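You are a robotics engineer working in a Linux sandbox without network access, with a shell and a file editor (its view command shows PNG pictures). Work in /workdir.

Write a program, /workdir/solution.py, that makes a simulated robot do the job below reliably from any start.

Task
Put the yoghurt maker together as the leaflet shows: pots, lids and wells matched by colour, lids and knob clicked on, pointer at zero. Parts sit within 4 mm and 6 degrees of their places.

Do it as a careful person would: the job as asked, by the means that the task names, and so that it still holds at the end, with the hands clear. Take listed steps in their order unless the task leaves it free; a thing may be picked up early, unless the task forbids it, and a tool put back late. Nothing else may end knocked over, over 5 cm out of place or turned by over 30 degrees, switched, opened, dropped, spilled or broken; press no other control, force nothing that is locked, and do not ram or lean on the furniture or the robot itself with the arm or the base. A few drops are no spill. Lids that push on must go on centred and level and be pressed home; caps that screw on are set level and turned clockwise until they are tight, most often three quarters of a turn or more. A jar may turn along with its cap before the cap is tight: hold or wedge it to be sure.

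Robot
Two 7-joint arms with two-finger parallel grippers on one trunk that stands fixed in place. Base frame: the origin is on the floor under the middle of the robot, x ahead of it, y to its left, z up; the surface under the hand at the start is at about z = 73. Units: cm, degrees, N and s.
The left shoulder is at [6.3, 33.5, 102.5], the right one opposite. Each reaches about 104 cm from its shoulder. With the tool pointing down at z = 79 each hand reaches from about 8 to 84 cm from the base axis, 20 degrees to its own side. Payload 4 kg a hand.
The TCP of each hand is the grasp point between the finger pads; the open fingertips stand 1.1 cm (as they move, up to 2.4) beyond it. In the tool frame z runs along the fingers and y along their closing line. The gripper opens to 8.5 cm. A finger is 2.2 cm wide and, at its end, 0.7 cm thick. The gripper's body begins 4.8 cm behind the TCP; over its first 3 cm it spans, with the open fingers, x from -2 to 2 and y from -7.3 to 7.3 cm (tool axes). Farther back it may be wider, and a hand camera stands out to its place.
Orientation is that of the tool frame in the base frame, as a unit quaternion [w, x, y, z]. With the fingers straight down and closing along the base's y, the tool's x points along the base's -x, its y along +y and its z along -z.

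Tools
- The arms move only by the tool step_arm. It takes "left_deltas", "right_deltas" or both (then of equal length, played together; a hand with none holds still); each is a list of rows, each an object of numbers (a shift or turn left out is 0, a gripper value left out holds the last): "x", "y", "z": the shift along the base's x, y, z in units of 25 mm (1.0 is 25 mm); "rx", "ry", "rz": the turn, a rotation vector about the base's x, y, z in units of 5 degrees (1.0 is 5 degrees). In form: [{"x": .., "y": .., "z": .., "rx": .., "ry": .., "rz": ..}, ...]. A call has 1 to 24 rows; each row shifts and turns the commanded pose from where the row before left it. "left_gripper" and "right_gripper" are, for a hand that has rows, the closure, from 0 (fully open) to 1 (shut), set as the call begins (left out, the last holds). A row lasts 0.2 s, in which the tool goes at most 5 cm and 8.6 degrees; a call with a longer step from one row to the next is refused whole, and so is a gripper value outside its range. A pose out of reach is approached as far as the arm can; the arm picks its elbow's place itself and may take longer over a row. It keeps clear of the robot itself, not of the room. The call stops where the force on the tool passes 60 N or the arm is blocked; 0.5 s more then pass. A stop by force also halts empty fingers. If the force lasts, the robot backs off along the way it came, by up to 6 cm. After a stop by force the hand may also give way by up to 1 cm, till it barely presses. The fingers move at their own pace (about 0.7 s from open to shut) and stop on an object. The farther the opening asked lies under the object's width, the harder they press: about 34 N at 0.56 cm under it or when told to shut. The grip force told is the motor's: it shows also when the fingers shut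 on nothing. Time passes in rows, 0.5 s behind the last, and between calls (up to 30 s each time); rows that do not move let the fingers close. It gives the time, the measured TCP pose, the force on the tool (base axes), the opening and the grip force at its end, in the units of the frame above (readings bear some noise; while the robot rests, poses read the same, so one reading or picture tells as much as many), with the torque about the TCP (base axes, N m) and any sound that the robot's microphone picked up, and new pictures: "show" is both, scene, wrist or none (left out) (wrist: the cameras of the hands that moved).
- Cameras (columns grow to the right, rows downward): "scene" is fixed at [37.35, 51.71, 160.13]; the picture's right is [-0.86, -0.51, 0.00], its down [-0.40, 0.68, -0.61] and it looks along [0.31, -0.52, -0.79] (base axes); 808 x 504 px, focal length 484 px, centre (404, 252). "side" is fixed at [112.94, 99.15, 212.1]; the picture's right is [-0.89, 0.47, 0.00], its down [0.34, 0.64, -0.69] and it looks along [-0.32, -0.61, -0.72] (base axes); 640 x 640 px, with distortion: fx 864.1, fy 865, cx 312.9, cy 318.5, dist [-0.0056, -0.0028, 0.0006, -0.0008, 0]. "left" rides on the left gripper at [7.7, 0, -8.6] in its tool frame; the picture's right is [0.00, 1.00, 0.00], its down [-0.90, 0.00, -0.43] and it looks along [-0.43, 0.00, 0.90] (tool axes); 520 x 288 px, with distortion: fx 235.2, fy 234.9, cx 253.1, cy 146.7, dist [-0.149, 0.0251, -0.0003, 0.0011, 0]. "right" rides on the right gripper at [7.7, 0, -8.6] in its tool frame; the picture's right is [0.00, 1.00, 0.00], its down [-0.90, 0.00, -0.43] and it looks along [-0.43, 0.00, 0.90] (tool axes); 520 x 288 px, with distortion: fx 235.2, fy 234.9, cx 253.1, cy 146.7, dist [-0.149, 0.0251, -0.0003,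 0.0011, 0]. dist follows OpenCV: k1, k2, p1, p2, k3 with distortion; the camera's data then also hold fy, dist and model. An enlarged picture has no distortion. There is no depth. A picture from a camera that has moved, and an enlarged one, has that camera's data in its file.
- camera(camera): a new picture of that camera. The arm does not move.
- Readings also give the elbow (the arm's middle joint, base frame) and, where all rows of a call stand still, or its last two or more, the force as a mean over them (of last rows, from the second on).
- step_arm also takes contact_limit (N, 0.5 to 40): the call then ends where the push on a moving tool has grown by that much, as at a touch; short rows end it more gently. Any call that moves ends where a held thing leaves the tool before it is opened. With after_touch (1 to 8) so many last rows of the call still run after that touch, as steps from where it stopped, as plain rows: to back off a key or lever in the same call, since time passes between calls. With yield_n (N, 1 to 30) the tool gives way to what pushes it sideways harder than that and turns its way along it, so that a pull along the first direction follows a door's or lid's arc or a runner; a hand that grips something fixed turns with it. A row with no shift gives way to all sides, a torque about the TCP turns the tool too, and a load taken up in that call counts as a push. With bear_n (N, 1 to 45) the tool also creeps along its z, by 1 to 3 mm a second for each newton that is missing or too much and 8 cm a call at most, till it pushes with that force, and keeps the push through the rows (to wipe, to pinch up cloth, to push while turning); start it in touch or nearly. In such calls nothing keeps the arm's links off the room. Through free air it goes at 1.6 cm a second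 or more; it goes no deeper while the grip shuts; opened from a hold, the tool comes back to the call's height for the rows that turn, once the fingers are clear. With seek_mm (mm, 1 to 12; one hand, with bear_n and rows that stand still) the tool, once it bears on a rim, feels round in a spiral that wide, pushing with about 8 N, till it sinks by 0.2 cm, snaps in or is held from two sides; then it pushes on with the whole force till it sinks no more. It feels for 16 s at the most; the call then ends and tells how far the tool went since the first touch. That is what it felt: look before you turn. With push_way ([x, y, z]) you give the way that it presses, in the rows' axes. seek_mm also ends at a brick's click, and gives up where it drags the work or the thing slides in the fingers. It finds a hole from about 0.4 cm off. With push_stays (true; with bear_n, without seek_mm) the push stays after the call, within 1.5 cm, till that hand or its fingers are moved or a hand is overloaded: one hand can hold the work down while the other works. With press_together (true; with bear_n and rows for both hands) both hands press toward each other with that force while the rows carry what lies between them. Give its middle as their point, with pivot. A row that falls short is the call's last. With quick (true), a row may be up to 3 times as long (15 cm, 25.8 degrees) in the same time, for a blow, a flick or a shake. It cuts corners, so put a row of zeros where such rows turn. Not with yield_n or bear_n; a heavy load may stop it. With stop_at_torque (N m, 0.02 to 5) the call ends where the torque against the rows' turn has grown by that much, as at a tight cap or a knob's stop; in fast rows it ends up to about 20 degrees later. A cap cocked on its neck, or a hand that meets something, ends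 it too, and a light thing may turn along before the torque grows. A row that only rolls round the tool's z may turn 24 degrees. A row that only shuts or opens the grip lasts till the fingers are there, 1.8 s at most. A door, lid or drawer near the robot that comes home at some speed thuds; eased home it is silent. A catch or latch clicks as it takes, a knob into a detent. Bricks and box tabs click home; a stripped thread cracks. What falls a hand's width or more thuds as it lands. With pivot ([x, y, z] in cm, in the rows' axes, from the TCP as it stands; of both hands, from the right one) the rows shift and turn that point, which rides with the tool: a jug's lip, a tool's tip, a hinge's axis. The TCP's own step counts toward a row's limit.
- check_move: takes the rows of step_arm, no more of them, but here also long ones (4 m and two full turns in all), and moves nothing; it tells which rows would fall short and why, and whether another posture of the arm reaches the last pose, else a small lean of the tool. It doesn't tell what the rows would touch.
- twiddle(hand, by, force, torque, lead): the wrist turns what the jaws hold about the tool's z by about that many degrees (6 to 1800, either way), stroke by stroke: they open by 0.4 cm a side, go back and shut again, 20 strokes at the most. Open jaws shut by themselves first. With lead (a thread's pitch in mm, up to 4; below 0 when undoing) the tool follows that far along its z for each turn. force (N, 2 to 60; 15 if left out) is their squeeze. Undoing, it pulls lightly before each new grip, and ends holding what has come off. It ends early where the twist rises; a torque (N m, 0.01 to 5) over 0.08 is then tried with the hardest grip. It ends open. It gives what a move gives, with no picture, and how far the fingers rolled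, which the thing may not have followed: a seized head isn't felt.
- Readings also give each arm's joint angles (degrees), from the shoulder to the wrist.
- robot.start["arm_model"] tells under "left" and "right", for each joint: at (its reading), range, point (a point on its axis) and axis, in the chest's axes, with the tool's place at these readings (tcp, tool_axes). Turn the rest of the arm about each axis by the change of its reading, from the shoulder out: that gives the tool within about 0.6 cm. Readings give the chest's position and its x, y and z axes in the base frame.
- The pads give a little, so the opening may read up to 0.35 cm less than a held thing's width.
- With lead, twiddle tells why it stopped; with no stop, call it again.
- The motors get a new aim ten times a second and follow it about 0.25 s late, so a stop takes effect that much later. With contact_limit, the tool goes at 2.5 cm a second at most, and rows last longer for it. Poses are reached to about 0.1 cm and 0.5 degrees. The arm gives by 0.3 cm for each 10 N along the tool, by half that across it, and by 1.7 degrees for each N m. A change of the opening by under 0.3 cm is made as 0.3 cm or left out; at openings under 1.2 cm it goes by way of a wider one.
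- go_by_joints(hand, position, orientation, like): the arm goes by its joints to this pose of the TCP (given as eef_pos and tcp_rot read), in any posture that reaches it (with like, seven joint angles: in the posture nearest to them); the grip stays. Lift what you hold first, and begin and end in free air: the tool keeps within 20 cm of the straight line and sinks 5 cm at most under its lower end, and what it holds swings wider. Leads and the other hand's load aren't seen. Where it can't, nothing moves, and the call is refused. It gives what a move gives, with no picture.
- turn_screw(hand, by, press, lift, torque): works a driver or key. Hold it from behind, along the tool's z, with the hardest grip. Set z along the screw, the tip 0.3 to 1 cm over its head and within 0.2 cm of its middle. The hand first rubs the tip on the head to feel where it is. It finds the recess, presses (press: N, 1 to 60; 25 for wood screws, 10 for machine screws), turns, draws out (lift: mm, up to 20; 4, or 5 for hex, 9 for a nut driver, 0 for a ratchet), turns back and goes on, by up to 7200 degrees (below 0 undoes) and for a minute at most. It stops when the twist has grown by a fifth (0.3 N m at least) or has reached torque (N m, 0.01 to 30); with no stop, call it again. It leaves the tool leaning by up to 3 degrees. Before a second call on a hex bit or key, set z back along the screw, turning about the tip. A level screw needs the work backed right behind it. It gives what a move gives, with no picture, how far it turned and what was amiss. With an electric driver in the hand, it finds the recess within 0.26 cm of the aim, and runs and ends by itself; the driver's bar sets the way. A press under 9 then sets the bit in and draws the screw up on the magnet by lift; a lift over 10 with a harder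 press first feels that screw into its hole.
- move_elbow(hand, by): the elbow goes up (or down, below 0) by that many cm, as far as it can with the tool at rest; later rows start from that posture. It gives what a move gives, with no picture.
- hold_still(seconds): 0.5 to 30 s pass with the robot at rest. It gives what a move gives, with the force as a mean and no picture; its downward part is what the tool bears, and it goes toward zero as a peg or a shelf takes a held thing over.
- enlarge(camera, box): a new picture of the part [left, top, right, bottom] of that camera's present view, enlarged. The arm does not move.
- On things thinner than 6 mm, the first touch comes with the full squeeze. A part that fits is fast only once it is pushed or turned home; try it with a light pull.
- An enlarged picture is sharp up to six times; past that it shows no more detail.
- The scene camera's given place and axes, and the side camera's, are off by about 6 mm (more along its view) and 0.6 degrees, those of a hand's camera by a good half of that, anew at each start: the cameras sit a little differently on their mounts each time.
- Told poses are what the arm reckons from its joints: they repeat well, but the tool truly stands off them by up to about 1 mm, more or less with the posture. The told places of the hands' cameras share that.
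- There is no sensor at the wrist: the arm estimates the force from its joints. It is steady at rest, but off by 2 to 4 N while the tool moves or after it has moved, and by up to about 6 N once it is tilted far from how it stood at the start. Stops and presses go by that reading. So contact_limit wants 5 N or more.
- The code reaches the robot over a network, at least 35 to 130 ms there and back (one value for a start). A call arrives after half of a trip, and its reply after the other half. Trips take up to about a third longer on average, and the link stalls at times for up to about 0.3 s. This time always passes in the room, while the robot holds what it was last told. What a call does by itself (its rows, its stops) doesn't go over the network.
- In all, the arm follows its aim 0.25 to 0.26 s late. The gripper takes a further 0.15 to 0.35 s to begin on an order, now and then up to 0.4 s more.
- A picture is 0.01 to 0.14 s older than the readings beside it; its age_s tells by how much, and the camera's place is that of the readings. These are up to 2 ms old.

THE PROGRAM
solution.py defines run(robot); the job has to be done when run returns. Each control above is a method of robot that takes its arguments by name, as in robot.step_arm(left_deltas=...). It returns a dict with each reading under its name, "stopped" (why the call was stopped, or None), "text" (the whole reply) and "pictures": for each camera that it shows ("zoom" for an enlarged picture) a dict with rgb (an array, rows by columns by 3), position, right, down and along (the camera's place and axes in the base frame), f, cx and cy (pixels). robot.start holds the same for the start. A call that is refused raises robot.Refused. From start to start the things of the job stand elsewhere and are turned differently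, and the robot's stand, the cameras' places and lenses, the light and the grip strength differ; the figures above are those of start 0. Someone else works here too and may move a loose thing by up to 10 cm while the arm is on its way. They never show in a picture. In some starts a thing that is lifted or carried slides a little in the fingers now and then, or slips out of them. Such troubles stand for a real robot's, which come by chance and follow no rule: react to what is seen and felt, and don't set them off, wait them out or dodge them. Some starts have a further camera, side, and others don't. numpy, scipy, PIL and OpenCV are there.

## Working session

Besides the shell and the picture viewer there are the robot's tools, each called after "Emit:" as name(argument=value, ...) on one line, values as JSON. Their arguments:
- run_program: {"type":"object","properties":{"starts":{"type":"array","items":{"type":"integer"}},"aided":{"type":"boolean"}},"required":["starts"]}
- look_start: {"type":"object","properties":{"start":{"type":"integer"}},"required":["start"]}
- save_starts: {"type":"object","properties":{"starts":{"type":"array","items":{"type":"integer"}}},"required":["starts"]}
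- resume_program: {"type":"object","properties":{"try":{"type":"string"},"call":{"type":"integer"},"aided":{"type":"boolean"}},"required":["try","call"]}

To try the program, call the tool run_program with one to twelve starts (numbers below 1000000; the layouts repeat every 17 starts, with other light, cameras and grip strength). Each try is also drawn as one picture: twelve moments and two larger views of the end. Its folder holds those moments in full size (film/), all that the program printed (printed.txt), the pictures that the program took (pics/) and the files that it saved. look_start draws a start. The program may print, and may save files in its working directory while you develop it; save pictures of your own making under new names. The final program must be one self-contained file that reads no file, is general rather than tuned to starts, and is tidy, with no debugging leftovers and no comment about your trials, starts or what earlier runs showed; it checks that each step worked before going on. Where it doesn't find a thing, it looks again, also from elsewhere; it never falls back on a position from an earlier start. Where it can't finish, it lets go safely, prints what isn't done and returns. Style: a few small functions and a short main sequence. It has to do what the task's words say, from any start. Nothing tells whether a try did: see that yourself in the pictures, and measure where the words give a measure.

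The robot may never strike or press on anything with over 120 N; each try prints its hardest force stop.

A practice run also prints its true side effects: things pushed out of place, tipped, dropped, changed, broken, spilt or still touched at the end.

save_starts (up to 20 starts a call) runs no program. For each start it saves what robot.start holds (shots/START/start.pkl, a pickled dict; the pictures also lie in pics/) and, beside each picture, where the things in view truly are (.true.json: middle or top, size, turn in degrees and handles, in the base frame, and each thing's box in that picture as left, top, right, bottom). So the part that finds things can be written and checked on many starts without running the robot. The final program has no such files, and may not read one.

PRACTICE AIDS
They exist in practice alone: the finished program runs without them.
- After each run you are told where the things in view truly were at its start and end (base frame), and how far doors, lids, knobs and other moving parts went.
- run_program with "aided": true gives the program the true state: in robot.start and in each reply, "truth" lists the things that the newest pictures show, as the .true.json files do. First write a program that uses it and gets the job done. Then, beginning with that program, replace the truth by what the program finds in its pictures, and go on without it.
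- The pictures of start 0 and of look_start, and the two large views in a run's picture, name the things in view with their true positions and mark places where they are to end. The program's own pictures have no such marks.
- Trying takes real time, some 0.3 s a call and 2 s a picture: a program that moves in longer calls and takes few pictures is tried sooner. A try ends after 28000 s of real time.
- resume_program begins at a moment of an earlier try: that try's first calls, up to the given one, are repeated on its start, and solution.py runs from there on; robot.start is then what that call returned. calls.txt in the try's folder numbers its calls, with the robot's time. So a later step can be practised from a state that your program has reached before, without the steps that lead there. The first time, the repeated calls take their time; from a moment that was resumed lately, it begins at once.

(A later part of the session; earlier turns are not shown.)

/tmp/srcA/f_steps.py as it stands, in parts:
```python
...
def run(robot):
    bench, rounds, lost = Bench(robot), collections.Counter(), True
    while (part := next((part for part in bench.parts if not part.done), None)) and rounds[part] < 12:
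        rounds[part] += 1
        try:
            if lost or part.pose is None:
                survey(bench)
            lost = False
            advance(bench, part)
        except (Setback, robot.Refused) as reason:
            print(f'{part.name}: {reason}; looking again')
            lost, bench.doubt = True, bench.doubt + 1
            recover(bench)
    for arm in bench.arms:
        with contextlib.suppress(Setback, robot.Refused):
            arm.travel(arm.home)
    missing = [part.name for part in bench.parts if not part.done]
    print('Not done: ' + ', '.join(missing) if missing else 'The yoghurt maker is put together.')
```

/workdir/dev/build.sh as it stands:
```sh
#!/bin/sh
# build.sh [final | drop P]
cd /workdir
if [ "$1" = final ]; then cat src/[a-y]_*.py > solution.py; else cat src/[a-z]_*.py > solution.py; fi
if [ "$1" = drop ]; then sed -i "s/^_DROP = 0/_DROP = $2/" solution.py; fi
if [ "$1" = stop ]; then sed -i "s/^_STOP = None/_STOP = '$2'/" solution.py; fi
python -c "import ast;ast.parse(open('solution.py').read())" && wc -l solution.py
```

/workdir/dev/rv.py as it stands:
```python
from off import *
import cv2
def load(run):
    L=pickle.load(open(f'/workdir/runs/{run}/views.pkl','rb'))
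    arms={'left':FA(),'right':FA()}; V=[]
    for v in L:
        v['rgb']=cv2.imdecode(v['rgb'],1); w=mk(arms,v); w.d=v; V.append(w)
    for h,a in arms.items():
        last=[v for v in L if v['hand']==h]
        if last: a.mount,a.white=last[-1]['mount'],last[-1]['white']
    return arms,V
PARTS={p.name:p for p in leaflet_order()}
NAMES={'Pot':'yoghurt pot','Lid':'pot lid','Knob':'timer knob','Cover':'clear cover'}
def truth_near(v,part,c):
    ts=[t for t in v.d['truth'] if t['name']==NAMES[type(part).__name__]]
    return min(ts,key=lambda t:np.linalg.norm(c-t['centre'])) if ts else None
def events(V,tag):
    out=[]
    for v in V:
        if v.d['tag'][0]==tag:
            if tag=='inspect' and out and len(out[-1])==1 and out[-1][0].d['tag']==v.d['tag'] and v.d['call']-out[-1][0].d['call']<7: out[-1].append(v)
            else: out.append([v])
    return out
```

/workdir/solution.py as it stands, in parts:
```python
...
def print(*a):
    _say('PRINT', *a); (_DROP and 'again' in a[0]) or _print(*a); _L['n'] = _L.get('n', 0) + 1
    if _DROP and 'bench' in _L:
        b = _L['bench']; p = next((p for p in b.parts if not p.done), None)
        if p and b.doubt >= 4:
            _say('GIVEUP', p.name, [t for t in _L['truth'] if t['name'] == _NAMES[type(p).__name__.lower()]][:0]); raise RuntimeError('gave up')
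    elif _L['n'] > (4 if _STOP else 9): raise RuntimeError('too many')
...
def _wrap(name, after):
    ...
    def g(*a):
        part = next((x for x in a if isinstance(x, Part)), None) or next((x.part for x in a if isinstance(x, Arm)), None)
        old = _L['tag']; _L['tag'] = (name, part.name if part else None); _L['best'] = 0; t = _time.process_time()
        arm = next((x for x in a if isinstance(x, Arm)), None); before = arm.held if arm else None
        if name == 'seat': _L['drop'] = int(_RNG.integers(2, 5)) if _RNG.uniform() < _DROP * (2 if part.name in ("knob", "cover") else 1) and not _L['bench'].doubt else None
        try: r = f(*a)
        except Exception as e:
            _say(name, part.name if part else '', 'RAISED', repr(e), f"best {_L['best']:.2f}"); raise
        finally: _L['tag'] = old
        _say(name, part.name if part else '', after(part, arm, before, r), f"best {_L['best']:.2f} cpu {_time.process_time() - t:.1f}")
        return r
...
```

```bash
cd /workdir; grep -v '] survey' runs/040_start251/log.txt | head -32 | cut -c1-170; cd dev;  OMP_NUM_THREADS=1 python why.py 040_start251 'green pot'
```

```text
[ 74   220] learn_maker  maker [58.42, 5.56, 79.0] yaw 0.01 mounts [[0.37, -0.13, -0.59], [0.2, 0.13, -0.11]] best 0.00 cpu 3.4
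[ 81   257] inspect green pot at [75.7, -2.5, 75.6] tilt 90 seat  best 0.54 cpu 0.7
[ 81   257] plan green pot right ASIDE lean [4.0, 29.0] yaw 82 cpu 0.5
[ 91   274] pick green pot RAISED Setback('it has moved') best 0.11
[ 91   274] PRINT green pot: it has moved; looking again
[137   346] inspect green pot at [75.1, -7.6, 75.7] tilt 91 seat  best 0.54 cpu 0.8
[137   346] PRINT green pot: the fingers find no room around it; looking again
[179   418] inspect green pot at [75.1, -7.5, 75.7] tilt 91 seat  best 0.59 cpu 0.7
[179   418] plan green pot right ASIDE lean [2.0, 19.0] yaw 83 cpu 0.5
[188   434] pick green pot at [75.1, -7.5, 75.7] tilt 91 w 5.24 shift [-0.01, 0.02] best 0.62 cpu 0.1
[198   454]       right {'contact_limit': 8} [67.58, -41.65, 77.08] w 5.16 F [1.0, -1.0, -2.0] [] the force on the tool changed by as much
[200   458] set_aside green pot [6.17, -40.79, -4.59] clicked False best 0.00 cpu 0.3
[208   466] inspect green pot at [67.9, -43.5, 75.7] tilt 90 seat  best 0.50 cpu 0.7
[208   466] plan green pot right ASIDE lean [-0.0, 0.0] yaw -60 cpu 1.0
[215   480] pick green pot at [67.9, -43.5, 75.7] tilt 90 w 5.24 shift [-0.01, 0.02] best 0.70 cpu 0.1
[220   492]       right {'contact_limit': 8} [47.92, -45.52, 75.97] w 5.24 F [1.0, -2.0, -3.0] [] the force on the tool changed by as much
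[222   495] set_aside green pot [-15.87, -43.07, -4.83] clicked False best 0.00 cpu 0.3
[229   501] inspect green pot at [46.4, -44.7, 75.7] tilt 92 seat  best 0.54 cpu 0.9
[229   501] plan green pot right ASIDE lean [-42.0, -0.0] yaw 0 cpu 0.7
[236   516] pick green pot at [46.4, -44.7, 75.7] tilt 92 w 5.24 shift [-0.04, 0.02] best 0.63 cpu 0.1
[244   532]       right {'contact_limit': 8} [80.36, -35.28, 77.95] w 5.24 F [3.0, 2.0, -1.0] [] the force on the tool changed by as much
[246   534] set_aside green pot [18.11, -32.96, -4.1] clicked False best 0.00 cpu 0.3
[255   544] inspect green pot at [80.4, -35.4, 76.4] tilt 0 seat  best 0.61 cpu 0.7
[255   544] plan green pot right direct lean [20.0, -0.0] yaw 0 cpu 0.4
[261   557] pick green pot at [80.4, -35.4, 76.4] tilt 0 w 5.24 shift [-0.26, 0.06] best 0.62 cpu 0.1
[268   571]       right {'contact_limit': 8} [62.27, -2.41, 82.02] w 5.24 F [0.0, -1.0, -3.0] [] the force on the tool changed by as much
[270   573] seat green pot [0.02, 0.03, 0.0] clicked False best 0.00 cpu 0.1
[278   581] inspect green pot at [62.4, -2.4, 80.5] tilt 0 seat [0.04, 0.05, 0.04] best 0.54 cpu 1.0
[278   581] Traceback (most recent call last):
  File "solution.py", line 1242, in run
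    try: _run(_Robot(robot))
         ~~~~^^^^^^^^^^^^^^^
77 at [17.23 -8.09 -3.42] axis [ 0.14  0.99 -0.01]
   plan False
133 at [ 16.64 -13.18  -3.34] axis [ 0.13  0.99 -0.02]
    the fingers find no room around it
175 at [ 16.63 -13.08  -3.29] axis [ 0.12  0.99 -0.01]
   plan False
205 at [  9.46 -49.09  -3.32] axis [ 0.5  -0.87 -0.  ]
   plan False
226 at [-11.99 -50.25  -3.35] axis [ 1.    0.   -0.03]
   plan False
251 at [ 21.97 -40.98  -2.6 ] axis [-0. -0.  1.]
   plan True
274 at [ 3.94 -7.95  1.54] axis [ 0. -0.  1.]
   plan True
```

```bash
cd /workdir; sed -i 's/rounds\[part\] < 12/rounds[part] < 16/' src/f_steps.py; dev/build.sh drop .45; sed -i 's/_RNG.uniform() < _DROP \* (2 if part.name in ("knob", "cover") else 1)/_RNG.uniform() < _DROP * (2 if part.name.endswith(("knob", "pot")) else .3)/; s/if p and b.doubt >= 4/if p and b.doubt >= 7/' solution.py; grep -c '"knob", "pot"' solution.py
```

```text
1248 solution.py
1
```

Emit:
run_program(starts=[18,19,20,22,23,24,26,28,29,31], aided=true)

```text
start 18: the program ran to its end; ended at 1832 s after 1210 calls; force stops 0; side effects: none; picture: runs/041_start18/film.png
truly, at the start (base frame, cm): yoghurt pot middle [75.3, -18.0, 76.4], turned -150.0 degrees; yoghurt pot middle [61.8, -35.1, 77.9], turned -84.0 degrees; yoghurt pot middle [66.8, -12.6, 77.9], turned 108.0 degrees; yoghurt pot middle [56.5, -14.5, 77.9], turned -90.0 degrees; yoghurt pot middle [56.5, -23.0, 77.9], turned -90.0 degrees; yoghurt pot middle [70.8, -33.1, 77.9], turned -135.0 degrees; clear cover middle [51.1, 44.9, 79.7], turned -80.0 degrees; pot lid middle [50.1, 23.9, 75.2], turned 77.0 degrees; pot lid middle [46.5, -14.5, 75.2], turned -90.0 degrees; pot lid middle [46.5, -23.0, 75.2], turned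 -90.0 degrees; pot lid middle [58.3, 24.7, 75.2], turned -90.0 degrees; pot lid middle [66.9, 32.3, 75.2], turned -92.0 degrees; pot lid middle [50.8, -35.6, 75.2], turned 64.0 degrees; timer knob middle [43.8, 22.1, 75.4], turned 178.0 degrees; yoghurt maker base middle [56.1, 5.5, 76.7], turned -90.0 degrees; yoghurt maker board middle [55.0, 5.5, 73.7], turned -90.0 degrees
truly, at the end (base frame, cm): yoghurt pot middle [62.4, 13.5, 80.5], turned -77.0 degrees; yoghurt pot middle [62.5, 5.5, 80.5], turned -36.0 degrees; yoghurt pot middle [62.4, -2.4, 80.5], turned 179.0 degrees; yoghurt pot middle [54.5, 13.5, 80.5], turned -75.0 degrees; yoghurt pot middle [54.6, 5.5, 80.5], turned -104.0 degrees; yoghurt pot middle [54.6, -2.4, 80.5], turned 171.0 degrees; clear cover middle [58.6, 5.5, 82.3], turned -90.0 degrees; pot lid middle [62.4, 13.5, 83.5], turned -42.0 degrees; pot lid middle [62.5, 5.5, 83.5], turned -74.0 degrees; pot lid middle [62.4, -2.4, 83.5], turned -88.0 degrees; pot lid middle [54.5, 13.5, 83.5], turned 180.0 degrees; pot lid middle [54.6, 5.5, 83.5], turned -135.0 degrees; pot lid middle [54.6, -2.4, 83.5], turned 110.0 degrees; timer knob middle [46.9, -2.0, 78.1], turned -90.0 degrees
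The yoghurt maker is put together.

start 19: the program ran to its end; ended at 1473 s after 998 calls; force stops 0; side effects: none; picture: runs/041_start19/film.png
truly, at the start (base frame, cm): yoghurt pot middle [62.7, -38.6, 77.9], turned -123.0 degrees; yoghurt pot middle [50.2, -51.4, 77.9], turned 33.0 degrees; yoghurt pot middle [60.5, -29.5, 77.9], turned -90.0 degrees; yoghurt pot middle [51.5, -29.5, 77.9], turned -90.0 degrees; yoghurt pot middle [51.5, -38.0, 77.9], turned -90.0 degrees; yoghurt pot middle [64.2, -46.8, 77.9], turned -98.0 degrees; clear cover middle [45.4, 26.4, 79.7], turned 15.0 degrees; pot lid middle [44.4, 9.7, 75.2], turned -90.0 degrees; pot lid middle [43.8, -29.1, 75.2], turned 2.0 degrees; pot lid middle [41.5, -38.0, 75.2], turned -90.0 degrees; pot lid middle [53.3, 9.7, 75.2], turned -90.0 degrees; pot lid middle [62.2, 9.7, 75.2], turned -90.0 degrees; pot lid middle [41.5, -46.5, 75.2], turned -90.0 degrees; timer knob middle [35.3, -5.0, 75.4], turned -8.0 degrees; yoghurt maker base middle [51.1, -9.5, 76.7], turned -90.0 degrees; yoghurt maker board middle [50.0, -9.5, 73.7], turned -90.0 degrees
truly, at the end (base frame, cm): yoghurt pot middle [57.5, -1.6, 80.5], turned -28.0 degrees; yoghurt pot middle [57.4, -9.4, 80.5], turned 97.0 degrees; yoghurt pot middle [57.4, -17.4, 80.5], turned -92.0 degrees; yoghurt pot middle [49.6, -1.5, 80.5], turned -46.0 degrees; yoghurt pot middle [49.5, -9.5, 80.5], turned -105.0 degrees; yoghurt pot middle [49.6, -17.4, 80.5], turned -130.0 degrees; clear cover middle [53.5, -9.5, 82.3], turned -90.0 degrees; pot lid middle [57.5, -1.6, 83.5], turned -124.0 degrees; pot lid middle [57.4, -9.4, 83.5], turned 107.0 degrees; pot lid middle [57.4, -17.4, 83.5], turned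 -1.0 degrees; pot lid middle [49.6, -1.5, 83.5], turned -65.0 degrees; pot lid middle [49.5, -9.5, 83.5], turned -89.0 degrees; pot lid middle [49.6, -17.4, 83.5], turned -31.0 degrees; timer knob middle [41.9, -17.0, 78.1], turned -90.0 degrees; yoghurt maker base middle [51.1, -9.5, 76.7], turned -90.0 degrees; yoghurt maker board middle [50.0, -9.5, 73.7], turned -90.0 degrees
The yoghurt maker is put together.

start 20: the program ran to its end; ended at 1250 s after 847 calls; force stops 0; side effects: none; picture: runs/041_start20/film.png
truly, at the start (base frame, cm): yoghurt pot middle [60.5, -23.0, 77.9], turned -90.0 degrees; yoghurt pot middle [50.6, -35.6, 77.9], turned 93.0 degrees; yoghurt pot middle [60.5, -14.5, 77.9], turned -90.0 degrees; yoghurt pot middle [51.5, -14.5, 77.9], turned -90.0 degrees; yoghurt pot middle [51.5, -23.0, 77.9], turned -90.0 degrees; yoghurt pot middle [60.7, -34.8, 77.9], turned -143.0 degrees; clear cover middle [54.3, 48.3, 79.7], turned 106.0 degrees; pot lid middle [44.4, 24.7, 75.2], turned -90.0 degrees; pot lid middle [39.5, -13.7, 75.2], turned 50.0 degrees; pot lid middle [36.9, -23.8, 75.2], turned 33.0 degrees; pot lid middle [53.3, 24.7, 75.2], turned -90.0 degrees; pot lid middle [62.2, 24.7, 75.2], turned -90.0 degrees; pot lid middle [39.1, -33.4, 75.2], turned -46.0 degrees; timer knob middle [34.5, 10.4, 75.4], turned -87.0 degrees; yoghurt maker base middle [51.1, 5.5, 76.7], turned -90.0 degrees; yoghurt maker board middle [50.0, 5.5, 73.7], turned -90.0 degrees
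truly, at the end (base frame, cm): yoghurt pot middle [57.4, 13.4, 80.5], turned -64.0 degrees; yoghurt pot middle [57.5, 5.6, 80.5], turned 104.0 degrees; yoghurt pot middle [57.4, -2.4, 80.5], turned -75.0 degrees; yoghurt pot middle [49.6, 13.5, 80.5], turned -95.0 degrees; yoghurt pot middle [49.6, 5.5, 80.5], turned -90.0 degrees; yoghurt pot middle [49.6, -2.4, 80.5], turned -101.0 degrees; clear cover middle [53.6, 5.6, 82.3], turned 90.0 degrees; pot lid middle [57.4, 13.4, 83.5], turned -105.0 degrees; pot lid middle [57.5, 5.6, 83.5], turned 64.0 degrees; pot lid middle [57.4, -2.4, 83.5], turned 126.0 degrees; pot lid middle [49.6, 13.5, 83.5], turned 165.0 degrees; pot lid middle [49.6, 5.5, 83.5], turned -177.0 degrees; pot lid middle [49.6, -2.4, 83.5], turned -1.0 degrees; timer knob middle [41.9, -2.0, 78.1], turned -90.0 degrees
The yoghurt maker is put together.

start 22: the program ran to its end; ended at 653 s after 423 calls; force stops 0; side effects: none; picture: runs/041_start22/film.png
truly, at the start (base frame, cm): yoghurt pot middle [79.2, -21.4, 76.4], turned -12.0 degrees; yoghurt pot middle [59.2, -29.1, 77.9], turned -90.0 degrees; yoghurt pot middle [79.8, -7.2, 76.9], turned 123.0 degrees; yoghurt pot middle [61.5, -9.5, 77.9], turned -90.0 degrees; yoghurt pot middle [59.8, -18.6, 77.9], turned 85.0 degrees; yoghurt pot middle [74.9, -31.2, 77.9], turned 5.0 degrees; clear cover middle [57.0, 47.6, 79.7], turned -10.0 degrees; pot lid middle [54.5, 31.3, 75.2], turned -93.0 degrees; pot lid middle [53.6, -8.5, 75.2], turned 115.0 degrees; pot lid middle [51.5, -18.0, 75.2], turned -90.0 degrees; pot lid middle [63.3, 29.7, 75.2], turned -90.0 degrees; pot lid middle [72.2, 29.7, 75.2], turned -90.0 degrees; pot lid middle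 [50.5, -30.0, 75.2], turned 50.0 degrees; timer knob middle [45.2, 15.3, 75.4], turned -26.0 degrees; yoghurt maker base middle [61.1, 10.5, 76.7], turned -90.0 degrees; yoghurt maker board middle [60.0, 10.5, 73.7], turned -90.0 degrees
truly, at the end (base frame, cm): yoghurt pot middle [79.2, -21.4, 76.4], turned -12.0 degrees; yoghurt pot middle [59.2, -29.1, 77.9], turned -90.0 degrees; yoghurt pot middle [92.5, -6.2, 75.7], turned -119.0 degrees; yoghurt pot middle [61.5, -9.5, 77.9], turned -90.0 degrees; yoghurt pot middle [59.8, -18.6, 77.9], turned 85.0 degrees; yoghurt pot middle [74.9, -31.2, 77.9], turned 5.0 degrees; clear cover middle [57.0, 47.6, 79.7], turned -10.0 degrees; pot lid middle [54.5, 31.3, 75.2], turned -93.0 degrees; pot lid middle [53.6, -8.5, 75.2], turned 115.0 degrees; pot lid middle [51.5, -18.0, 75.2], turned -90.0 degrees; pot lid middle [63.3, 29.7, 75.2], turned -90.0 degrees; pot lid middle [72.2, 29.7, 75.2], turned -90.0 degrees; pot lid middle [50.5, -30.0, 75.2], turned 50.0 degrees; timer knob middle [45.2, 15.3, 75.4], turned -26.0 degrees; yoghurt maker base middle [61.1, 10.5, 76.7], turned -90.0 degrees; yoghurt maker leaflet middle [92.6, 22.0, 86.3], turned -103.0 degrees
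                                                ^^^^^^^^^^^^^^^^^^^^^^^^^^^^^
RuntimeError: gave up

start 23: the program ran to its end; ended at 1503 s after 1044 calls; force stops 0; side effects: none; picture: runs/041_start23/film.png
truly, at the start (base frame, cm): yoghurt pot middle [64.8, -23.2, 77.9], turned 84.0 degrees; yoghurt pot middle [52.3, -34.9, 77.9], turned 120.0 degrees; yoghurt pot middle [69.5, -8.9, 76.4], turned 53.0 degrees; yoghurt pot middle [51.5, -14.5, 77.9], turned -90.0 degrees; yoghurt pot middle [51.5, -23.0, 77.9], turned -90.0 degrees; yoghurt pot middle [63.0, -32.7, 77.9], turned 46.0 degrees; clear cover middle [51.2, 41.3, 79.7], turned -178.0 degrees; pot lid middle [44.4, 24.7, 75.2], turned -90.0 degrees; pot lid middle [41.5, -14.5, 75.2], turned -90.0 degrees; pot lid middle [41.5, -23.0, 75.2], turned -90.0 degrees; pot lid middle [54.1, 25.9, 75.2], turned -17.0 degrees; pot lid middle [62.2, 24.7, 75.2], turned -90.0 degrees; pot lid middle [43.0, -31.2, 75.2], turned 38.0 degrees; timer knob middle [33.6, 30.1, 75.4], turned 17.0 degrees; yoghurt maker base middle [51.1, 5.5, 76.7], turned -90.0 degrees; yoghurt maker board middle [50.0, 5.5, 73.7], turned -90.0 degrees
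truly, at the end (base frame, cm): yoghurt pot middle [57.5, 13.6, 80.5], turned -177.0 degrees; yoghurt pot middle [57.5, 5.6, 80.5], turned 151.0 degrees; yoghurt pot middle [57.4, -2.4, 80.5], turned -49.0 degrees; yoghurt pot middle [49.6, 13.6, 80.5], turned -78.0 degrees; yoghurt pot middle [49.6, 5.5, 80.5], turned -104.0 degrees; yoghurt pot middle [49.6, -2.4, 80.5], turned 62.0 degrees; clear cover middle [53.5, 5.6, 82.3], turned 90.0 degrees; pot lid middle [57.5, 13.6, 83.5], turned -73.0 degrees; pot lid middle [57.5, 5.6, 83.5], turned -77.0 degrees; pot lid middle [57.4, -2.4, 83.5], turned 63.0 degrees; pot lid middle [49.6, 13.6, 83.5], turned -121.0 degrees; pot lid middle [49.6, 5.5, 83.5], turned -92.0 degrees; pot lid middle [49.6, -2.4, 83.5], turned 74.0 degrees; timer knob middle [41.9, -2.0, 78.1], turned -91.0 degrees
The yoghurt maker is put together.

start 24: the program ran to its end; ended at 1962 s after 1403 calls; force stops 0; side effects: none; picture: runs/041_start24/film.png
truly, at the start (base frame, cm): yoghurt pot middle [64.5, -20.1, 77.9], turned -171.0 degrees; yoghurt pot middle [56.5, -31.5, 77.9], turned -90.0 degrees; yoghurt pot middle [74.9, -17.6, 76.4], turned -177.0 degrees; yoghurt pot middle [55.4, -14.9, 77.9], turned -31.0 degrees; yoghurt pot middle [56.5, -23.0, 77.9], turned -90.0 degrees; yoghurt pot middle [67.0, -35.7, 77.9], turned -145.0 degrees; clear cover middle [52.7, 43.6, 79.7], turned 89.0 degrees; pot lid middle [49.4, 24.7, 75.2], turned -90.0 degrees; pot lid middle [46.5, -14.5, 75.2], turned -90.0 degrees; pot lid middle [46.5, -23.0, 75.2], turned -90.0 degrees; pot lid middle [58.3, 24.7, 75.2], turned -90.0 degrees; pot lid middle [67.2, 24.7, 75.2], turned -90.0 degrees; pot lid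 middle [47.3, -36.9, 75.2], turned 127.0 degrees; timer knob middle [36.7, 11.2, 74.5], turned -92.0 degrees; yoghurt maker base middle [56.1, 5.5, 76.7], turned -90.0 degrees; yoghurt maker board middle [55.0, 5.5, 73.7], turned -90.0 degrees
truly, at the end (base frame, cm): yoghurt pot middle [62.5, 13.6, 80.5], turned -122.0 degrees; yoghurt pot middle [62.5, 5.6, 80.5], turned -57.0 degrees; yoghurt pot middle [62.4, -2.4, 80.5], turned -121.0 degrees; yoghurt pot middle [54.6, 13.5, 80.5], turned -46.0 degrees; yoghurt pot middle [54.6, 5.5, 80.5], turned 15.0 degrees; yoghurt pot middle [54.7, -2.4, 80.5], turned -89.0 degrees; clear cover middle [58.4, 5.5, 82.3], turned 90.0 degrees; pot lid middle [62.5, 13.6, 83.5], turned -86.0 degrees; pot lid middle [62.5, 5.6, 83.5], turned 1.0 degrees; pot lid middle [62.4, -2.4, 83.5], turned -91.0 degrees; pot lid middle [54.6, 13.5, 83.5], turned -8.0 degrees; pot lid middle [54.6, 5.5, 83.5], turned 179.0 degrees; pot lid middle [54.7, -2.4, 83.7], turned -175.0 degrees; timer knob middle [46.9, -2.0, 78.1], turned -90.0 degrees
The yoghurt maker is put together.

start 26: the program ran to its end; ended at 1363 s after 920 calls; force stops 0; side effects: none; picture: runs/041_start26/film.png
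truly, at the start (base frame, cm): yoghurt pot middle [71.4, -40.6, 76.4], turned -44.0 degrees; yoghurt pot middle [51.5, -46.5, 77.9], turned -90.0 degrees; yoghurt pot middle [69.2, -23.1, 76.4], turned 25.0 degrees; yoghurt pot middle [51.5, -29.5, 77.9], turned -90.0 degrees; yoghurt pot middle [51.5, -38.0, 77.9], turned -90.0 degrees; yoghurt pot middle [60.5, -46.5, 77.9], turned -90.0 degrees; clear cover middle [42.6, 28.3, 79.7], turned -92.0 degrees; pot lid middle [44.4, 9.7, 75.2], turned -90.0 degrees; pot lid middle [41.5, -29.5, 75.2], turned -90.0 degrees; pot lid middle [41.5, -38.0, 75.2], turned -90.0 degrees; pot lid middle [53.3, 9.7, 75.2], turned -90.0 degrees; pot lid middle [62.2, 9.7, 75.2], turned -90.0 degrees; pot lid middle [41.5, -46.5, 75.2], turned -90.0 degrees; timer knob middle [35.9, 5.4, 75.4], turned -15.0 degrees; yoghurt maker base middle [51.1, -9.5, 76.7], turned -90.0 degrees; yoghurt maker board middle [50.0, -9.5, 73.7], turned -90.0 degrees
truly, at the end (base frame, cm): yoghurt pot middle [57.5, -1.4, 80.5], turned 49.0 degrees; yoghurt pot middle [57.5, -9.5, 80.5], turned 4.0 degrees; yoghurt pot middle [57.4, -17.5, 80.5], turned -22.0 degrees; yoghurt pot middle [49.7, -1.4, 80.5], turned -18.0 degrees; yoghurt pot middle [49.6, -9.5, 80.5], turned 16.0 degrees; yoghurt pot middle [49.6, -17.5, 80.5], turned -90.0 degrees; clear cover middle [53.5, -9.4, 82.3], turned -89.0 degrees; pot lid middle [57.5, -1.4, 83.5], turned -119.0 degrees; pot lid middle [57.5, -9.5, 83.5], turned -44.0 degrees; pot lid middle [57.4, -17.5, 83.5], turned 2.0 degrees; pot lid middle [49.7, -1.4, 83.5], turned -119.0 degrees; pot lid middle [49.6, -9.5, 83.5], turned -90.0 degrees; pot lid middle [49.6, -17.5, 83.5], turned -29.0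 degrees; timer knob middle [41.9, -17.0, 78.1], turned -91.0 degrees; yoghurt maker base middle [51.1, -9.5, 76.7], turned -90.0 degrees; yoghurt maker board middle [50.0, -9.5, 73.7], turned -90.0 degrees
The yoghurt maker is put together.

start 28: the program ran to its end; ended at 1454 s after 980 calls; force stops 0; side effects: none; picture: runs/041_start28/film.png
truly, at the start (base frame, cm): yoghurt pot middle [64.8, -28.9, 77.9], turned 60.0 degrees; yoghurt pot middle [48.8, -49.5, 75.7], turned 176.0 degrees; yoghurt pot middle [60.3, -18.4, 77.9], turned -91.0 degrees; yoghurt pot middle [53.3, -18.9, 77.9], turned -94.0 degrees; yoghurt pot middle [52.6, -28.7, 77.9], turned 38.0 degrees; yoghurt pot middle [60.5, -36.5, 77.9], turned -90.0 degrees; clear cover middle [44.2, 38.6, 79.7], turned 86.0 degrees; pot lid middle [40.7, 21.1, 75.2], turned -180.0 degrees; pot lid middle [44.8, -19.6, 75.2], turned 94.0 degrees; pot lid middle [41.5, -28.0, 75.2], turned -90.0 degrees; pot lid middle [53.3, 19.7, 75.2], turned -90.0 degrees; pot lid middle [62.2, 19.7, 75.2], turned -90.0 degrees; pot lid middle [38.5, -42.4, 75.2], turned 61.0 degrees; timer knob middle [35.8, 14.3, 75.4], turned 100.0 degrees; yoghurt maker base middle [51.1, 0.5, 76.7], turned -90.0 degrees; yoghurt maker board middle [50.0, 0.5, 73.7], turned -90.0 degrees
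truly, at the end (base frame, cm): yoghurt pot middle [57.5, 8.5, 80.5], turned 89.0 degrees; yoghurt pot middle [57.4, 0.6, 80.5], turned 65.0 degrees; yoghurt pot middle [57.4, -7.5, 80.5], turned 6.0 degrees; yoghurt pot middle [49.6, 8.6, 80.5], turned -104.0 degrees; yoghurt pot middle [49.7, 0.4, 80.5], turned 51.0 degrees; yoghurt pot middle [49.7, -7.4, 80.5], turned -45.0 degrees; clear cover middle [53.5, 0.6, 82.3], turned 91.0 degrees; pot lid middle [57.5, 8.5, 83.5], turned -178.0 degrees; pot lid middle [57.4, 0.6, 83.5], turned 125.0 degrees; pot lid middle [57.4, -7.5, 83.5], turned -43.0 degrees; pot lid middle [49.6, 8.6, 83.5], turned -90.0 degrees; pot lid middle [49.7, 0.4, 83.5], turned -91.0 degrees; pot lid middle [49.7, -7.4, 83.5], turned 107.0 degrees; timer knob middle [41.9, -7.0, 78.1], turned -90.0 degrees
The yoghurt maker is put together.

start 29: the program ran to its end; ended at 1488 s after 1018 calls; force stops 0; side effects: none; picture: runs/041_start29/film.png
truly, at the start (base frame, cm): yoghurt pot middle [81.8, -33.0, 76.4], turned 147.0 degrees; yoghurt pot middle [61.5, -41.5, 77.9], turned -90.0 degrees; yoghurt pot middle [79.2, -22.4, 76.4], turned -68.0 degrees; yoghurt pot middle [61.5, -24.5, 77.9], turned -90.0 degrees; yoghurt pot middle [61.5, -33.0, 77.9], turned -90.0 degrees; yoghurt pot middle [74.3, -41.6, 77.9], turned -46.0 degrees; clear cover middle [60.2, 39.4, 79.6], turned -41.0 degrees; pot lid middle [46.9, 16.5, 75.2], turned 101.0 degrees; pot lid middle [51.5, -24.5, 75.2], turned -90.0 degrees; pot lid middle [51.5, -33.0, 75.2], turned -90.0 degrees; pot lid middle [63.3, 14.7, 75.2], turned -90.0 degrees; pot lid middle [72.2, 14.7, 75.2], turned -90.0 degrees; pot lid middle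 [51.5, -41.5, 75.2], turned -90.0 degrees; timer knob middle [44.4, -0.2, 75.4], turned 52.0 degrees; yoghurt maker base middle [61.1, -4.5, 76.7], turned -90.0 degrees; yoghurt maker board middle [60.0, -4.5, 73.7], turned -90.0 degrees
truly, at the end (base frame, cm): yoghurt pot middle [67.5, 3.5, 80.5], turned 18.0 degrees; yoghurt pot middle [67.6, -4.5, 80.5], turned 15.0 degrees; yoghurt pot middle [67.5, -12.5, 80.5], turned -57.0 degrees; yoghurt pot middle [61.5, -24.5, 77.9], turned -90.0 degrees; yoghurt pot middle [61.5, -33.0, 77.9], turned -90.0 degrees; yoghurt pot middle [74.3, -41.6, 77.9], turned -46.0 degrees; clear cover middle [60.2, 39.5, 79.6], turned -41.0 degrees; pot lid middle [67.6, 3.5, 83.7], turned 90.0 degrees; pot lid middle [67.6, -4.5, 83.5], turned 16.0 degrees; pot lid middle [67.5, -12.5, 83.5], turned -90.0 degrees; pot lid middle [63.3, 14.7, 75.2], turned -90.0 degrees; pot lid middle [72.2, 14.7, 75.2], turned -90.0 degrees; pot lid middle [51.5, -41.5, 75.2], turned -90.0 degrees; timer knob middle [44.4, -0.2, 75.4], turned 52.0 degrees
Not done: red lid, purple pot, orange pot, blue pot, purple lid, orange lid, blue lid, knob, cover

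start 31: the program ran to its end; ended at 1422 s after 983 calls; force stops 0; side effects: none; picture: runs/041_start31/film.png
truly, at the start (base frame, cm): yoghurt pot middle [74.9, -21.8, 77.9], turned -168.0 degrees; yoghurt pot middle [66.5, -31.7, 77.9], turned 97.0 degrees; yoghurt pot middle [73.9, -12.8, 77.9], turned -122.0 degrees; yoghurt pot middle [61.5, -14.5, 77.9], turned -90.0 degrees; yoghurt pot middle [61.5, -23.0, 77.9], turned -90.0 degrees; yoghurt pot middle [75.8, -31.2, 77.9], turned 69.0 degrees; clear cover middle [62.0, 47.2, 79.7], turned 138.0 degrees; pot lid middle [54.4, 24.7, 75.2], turned -90.0 degrees; pot lid middle [47.0, -12.1, 75.2], turned 177.0 degrees; pot lid middle [53.2, -23.2, 75.2], turned 136.0 degrees; pot lid middle [64.2, 23.8, 75.2], turned -19.0 degrees; pot lid middle [72.2, 24.7, 75.2], turned -90.0 degrees; pot lid middle [53.1, -32.7, 75.2], turned 43.0 degrees; timer knob middle [42.1, 14.2, 74.5], turned 86.0 degrees; yoghurt maker base middle [61.1, 5.5, 76.7], turned -90.0 degrees; yoghurt maker board middle [60.0, 5.5, 73.7], turned -90.0 degrees
truly, at the end (base frame, cm): yoghurt pot middle [67.5, 13.5, 80.5], turned -103.0 degrees; yoghurt pot middle [67.5, 5.5, 80.5], turned 158.0 degrees; yoghurt pot middle [67.5, -2.6, 80.5], turned -49.0 degrees; yoghurt pot middle [59.7, 13.4, 80.5], turned -73.0 degrees; yoghurt pot middle [59.7, 5.5, 80.5], turned 0.0 degrees; yoghurt pot middle [59.6, -2.5, 80.5], turned 110.0 degrees; clear cover middle [63.5, 5.5, 82.3], turned 90.0 degrees; pot lid middle [67.5, 13.5, 83.5], turned -103.0 degrees; pot lid middle [67.5, 5.5, 83.5], turned -154.0 degrees; pot lid middle [67.5, -2.6, 83.5], turned -135.0 degrees; pot lid middle [59.7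, 13.4, 83.5], turned -117.0 degrees; pot lid middle [59.7, 5.5, 83.5], turned -163.0 degrees; pot lid middle [59.6, -2.5, 83.5], turned 88.0 degrees; timer knob middle [51.9, -2.0, 78.1], turned -87.0 degrees
The yoghurt maker is put together.
```

```bash
cd /workdir/runs; grep -c DROP 041*/log.txt | tr '\n' ' '; echo; grep -A200 -m1 'inspect purple lid' 041_start24/log.txt | grep -B100 -m1 'inspect orange lid' | grep -v '] survey' | cut -c1-200; echo; grep -A36 -m1 'inspect red lid' 041_start29/log.txt | grep -v '] survey' | cut -c1-200; tail -8 041_start29/log.txt | cut -c1-200
```

```text
041_start18/log.txt:9 041_start19/log.txt:9 041_start20/log.txt:6 041_start22/log.txt:1 041_start23/log.txt:7 041_start24/log.txt:10 041_start26/log.txt:7 041_start28/log.txt:6 041_start29/log.txt:4 041_start31/log.txt:6 
[834  1212] inspect purple lid at [47.2, -36.8, 75.2] err [-0.08, 0.09, 0.0] tilt 0.0/0 seat  best 0.48 cpu 0.5
[834  1212] plan purple lid right direct lean [-0.0, 0.0] yaw 0 cpu 0.8
[841  1225] pick purple lid at [47.2, -36.8, 75.2] err [-0.08, 0.09, 0.0] tilt 0.0/0 w 5.68 shift [-0.03, -0.02] best 0.56 cpu 0.1
[842  1225] DROP purple lid [47.22, -36.8, 88.93] 1
[842  1229] seat purple lid RAISED Setback('it slipped out of the fingers') best 0.00
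[842  1229] PRINT purple lid: it slipped out of the fingers; looking again
[882  1277] inspect purple lid at [47.2, -36.8, 75.2] err [-0.09, 0.09, 0.0] tilt 0.0/0 seat  best 0.52 cpu 0.4
[882  1277] plan purple lid right direct lean [0.0, 0.0] yaw -15 cpu 0.5
[889  1290] pick purple lid at [47.2, -36.8, 75.2] err [-0.09, 0.09, 0.0] tilt 0.0/0 w 5.68 shift [-0.02, 0.0] best 0.57 cpu 0.1
[894  1298]       right {'contact_limit': 8} [54.6, -2.46, 85.27] w 5.68 F [-0.0, 1.0, -1.0] [] the force on the tool changed by as much
[895  1299]       right {'bear_n': 25} [54.75, -2.34, 84.39] w 5.68 F [-2.0, -1.0, 18.0] [] 
[896  1301]       right {'bear_n': 28} [54.87, -2.25, 83.11] w 5.64 F [0.0, 2.0, 18.0] [] 
[897  1303]       right {} [54.85, -2.26, 83.14] w 7.12 F [0.0, 2.0, -1.0] ['heard: snap'] 
[898  1304] seat purple lid [0.34, 0.22, -2.03] clicked True best 0.00 cpu 0.0
[906  1311] inspect purple lid at [54.6, -2.4, 83.6] err [-0.1, 0.02, -0.12] tilt 0.0/0 seat [0.06, 0.08, 0.08] best 0.51 cpu 0.4
[917  1324] inspect orange lid at [67.1, 24.7, 75.2] err [-0.09, 0.02, 0.0] tilt 0.0/0 seat  best 0.67 cpu 0.4

[473   721] inspect red lid at [47.1, 16.7, 75.2] err [0.17, 0.16, 0.0] tilt 0.0/0 seat  best 0.62 cpu 0.4
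[473   721] plan red lid right direct lean [5.0, 9.0] yaw 60 cpu 0.5
[480   734] pick red lid at [47.1, 16.7, 75.2] err [0.17, 0.16, 0.0] tilt 0.0/0 w 5.67 shift [-0.04, -0.0] best 0.86 cpu 0.0
[481   734] DROP red lid [47.05, 16.58, 86.58] 0
[481   738] seat red lid RAISED Setback('it slipped out of the fingers') best 0.00
[481   738] PRINT red lid: it slipped out of the fingers; looking again
[524   796] inspect red lid at [46.9, 16.5, 75.2] err [-0.04, 0.04, 0.0] tilt 0.0/0 seat  best 0.68 cpu 0.4
[524   796] plan red lid left direct lean [-0.0, -10.0] yaw -91 cpu 0.5
[534   813] pick red lid at [46.9, 16.5, 75.2] err [-0.04, 0.04, 0.0] tilt 0.0/0 w 5.67 shift [-0.0, 0.05] best 0.88 cpu 0.1
[539   822]       left {'contact_limit': 8} [67.4, 3.59, 85.67] w 5.67 F [-0.0, 2.0, 2.0] [] the force on the tool changed by as much
[540   823]       left {'bear_n': 25} [67.54, 3.43, 84.96] w 5.67 F [-4.0, 2.0, 17.0] [] 
[541   825]       left {'bear_n': 28} [67.67, 3.31, 83.66] w 5.64 F [-2.0, 0.0, 19.0] [] 
[543   828] seat red lid [0.3, -0.33, -1.57] clicked False best 0.00 cpu 0.0
[551   836] inspect red lid at [67.3, 3.7, 83.5] err [-0.09, 0.07, -0.23] tilt 0.0/0 seat [-0.15, 0.09, -0.03] best 0.61 cpu 0.5
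[556   846]       left {'contact_limit': 8} [67.37, 3.7, 86.73] w 0.0 F [1.0, 2.0, 2.0] ['heard: snap'] the force on the tool changed by as much
[557   848]       left {'bear_n': 30} [67.39, 3.69, 86.68] w 0.0 F [-7.0, 7.0, 28.0] [] 
[558   849]       left {'bear_n': 40} [67.41, 3.7, 86.67] w 0.0 F [-10.0, 8.0, 40.0] [] 
[559   851]       left {'bear_n': 40} [67.45, 3.67, 86.67] w 0.0 F [-10.0, 8.0, 40.0] [] 
[560   852] press_home red lid [-0.15, 0.09, -0.03] clicked False best 0.00 cpu 0.1
[560   852] plan red lid left direct lean [7.0, -7.0] yaw -45 cpu 0.5
[569   865] pick red lid at [67.3, 3.7, 83.5] err [-0.19, 0.07, -0.23] tilt 0.0/0 w 5.67 shift [0.07, -0.06] best 0.70 cpu 0.1
[573   870]       left {'contact_limit': 8} [67.35, 3.66, 85.21] w 5.67 F [-0.0, 2.0, -3.0] [] the force on the tool changed by as much
[574   872]       left {'bear_n': 25} [67.4, 3.58, 84.92] w 5.67 F [-8.0, 5.0, 17.0] [] 
[575   874]       left {'bear_n': 28} [67.48, 3.37, 84.04] w 5.67 F [-6.0, 2.0, 18.0] [] 
[577   877] seat red lid [0.09, -0.3, -1.16] clicked False best 0.00 cpu 0.0
[586   886] inspect red lid at [67.4, 3.5, 83.5] err [-0.02, 0.01, -0.17] tilt 0.0/0 seat [-0.08, -0.07, 0.03] best 0.58 cpu 0.4
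[591   897]       left {'contact_limit': 8} [67.45, 3.51, 86.75] w 0.0 F [0.0, 2.0, 0.0] [] the force on the tool changed by as much
[592   898]       left {'bear_n': 30} [67.49, 3.5, 86.71] w 0.0 F [-9.0, 7.0, 28.0] [] 
[593   900]       left {'bear_n': 40} [67.45, 3.52, 86.68] w 0.0 F [-12.0, 8.0, 40.0] [] 
[594   902]       left {'bear_n': 40} [67.46, 3.52, 86.68] w 0.0 F [-12.0, 8.0, 40.0] [] 
[595   902] press_home red lid [-0.08, -0.07, 0.03] clicked False best 0.00 cpu 0.1
[595   902] plan red lid left direct lean [7.0, -7.0] yaw -46 cpu 0.7
[603   914] pick red lid at [67.4, 3.5, 83.5] err [-0.12, 0.01, -0.17] tilt 0.0/0 w 5.67 shift [0.02, 0.04] best 0.71 cpu 0.1
[607   919]       left {'contact_limit': 8} [67.42, 3.6, 85.31] w 5.67 F [-0.0, 1.0, -2.0] [] the force on the tool changed by as much
[608   921]       left {'bear_n': 25} [67.47, 3.53, 85.1] w 5.67 F [-8.0, 4.0, 17.0] [] 
[609   922]       left {'bear_n': 28} [67.62, 3.36, 84.38] w 5.64 F [-7.0, 4.0, 20.0] [] 
[989  1459] press_home red lid [0.15, -0.1, 0.03] clicked False best 0.00 cpu 0.1
[989  1459] plan red lid left direct lean [7.0, -7.0] yaw -45 cpu 0.5
[997  1470] pick red lid at [67.6, 3.5, 83.5] err [-0.09, 0.07, -0.17] tilt 0.0/0 w 5.67 shift [0.02, 0.0] best 0.68 cpu 0.1
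[1001  1476]       left {'contact_limit': 8} [67.42, 3.59, 85.27] w 5.67 F [0.0, 2.0, -2.0] [] the force on the tool changed by as much
[1002  1477]       left {'bear_n': 25} [67.47, 3.56, 85.09] w 5.67 F [-5.0, 5.0, 18.0] [] 
[1003  1479]       left {'bear_n': 28} [67.54, 3.45, 84.49] w 5.67 F [-5.0, 3.0, 20.0] [] 
[1005  1482] seat red lid [0.16, -0.21, -0.74] clicked False best 0.00 cpu 0.0
[1010  1488] PRINT Not done: red lid, purple pot, orange pot, blue pot, purple lid, orange lid, blue lid, knob, cover
```

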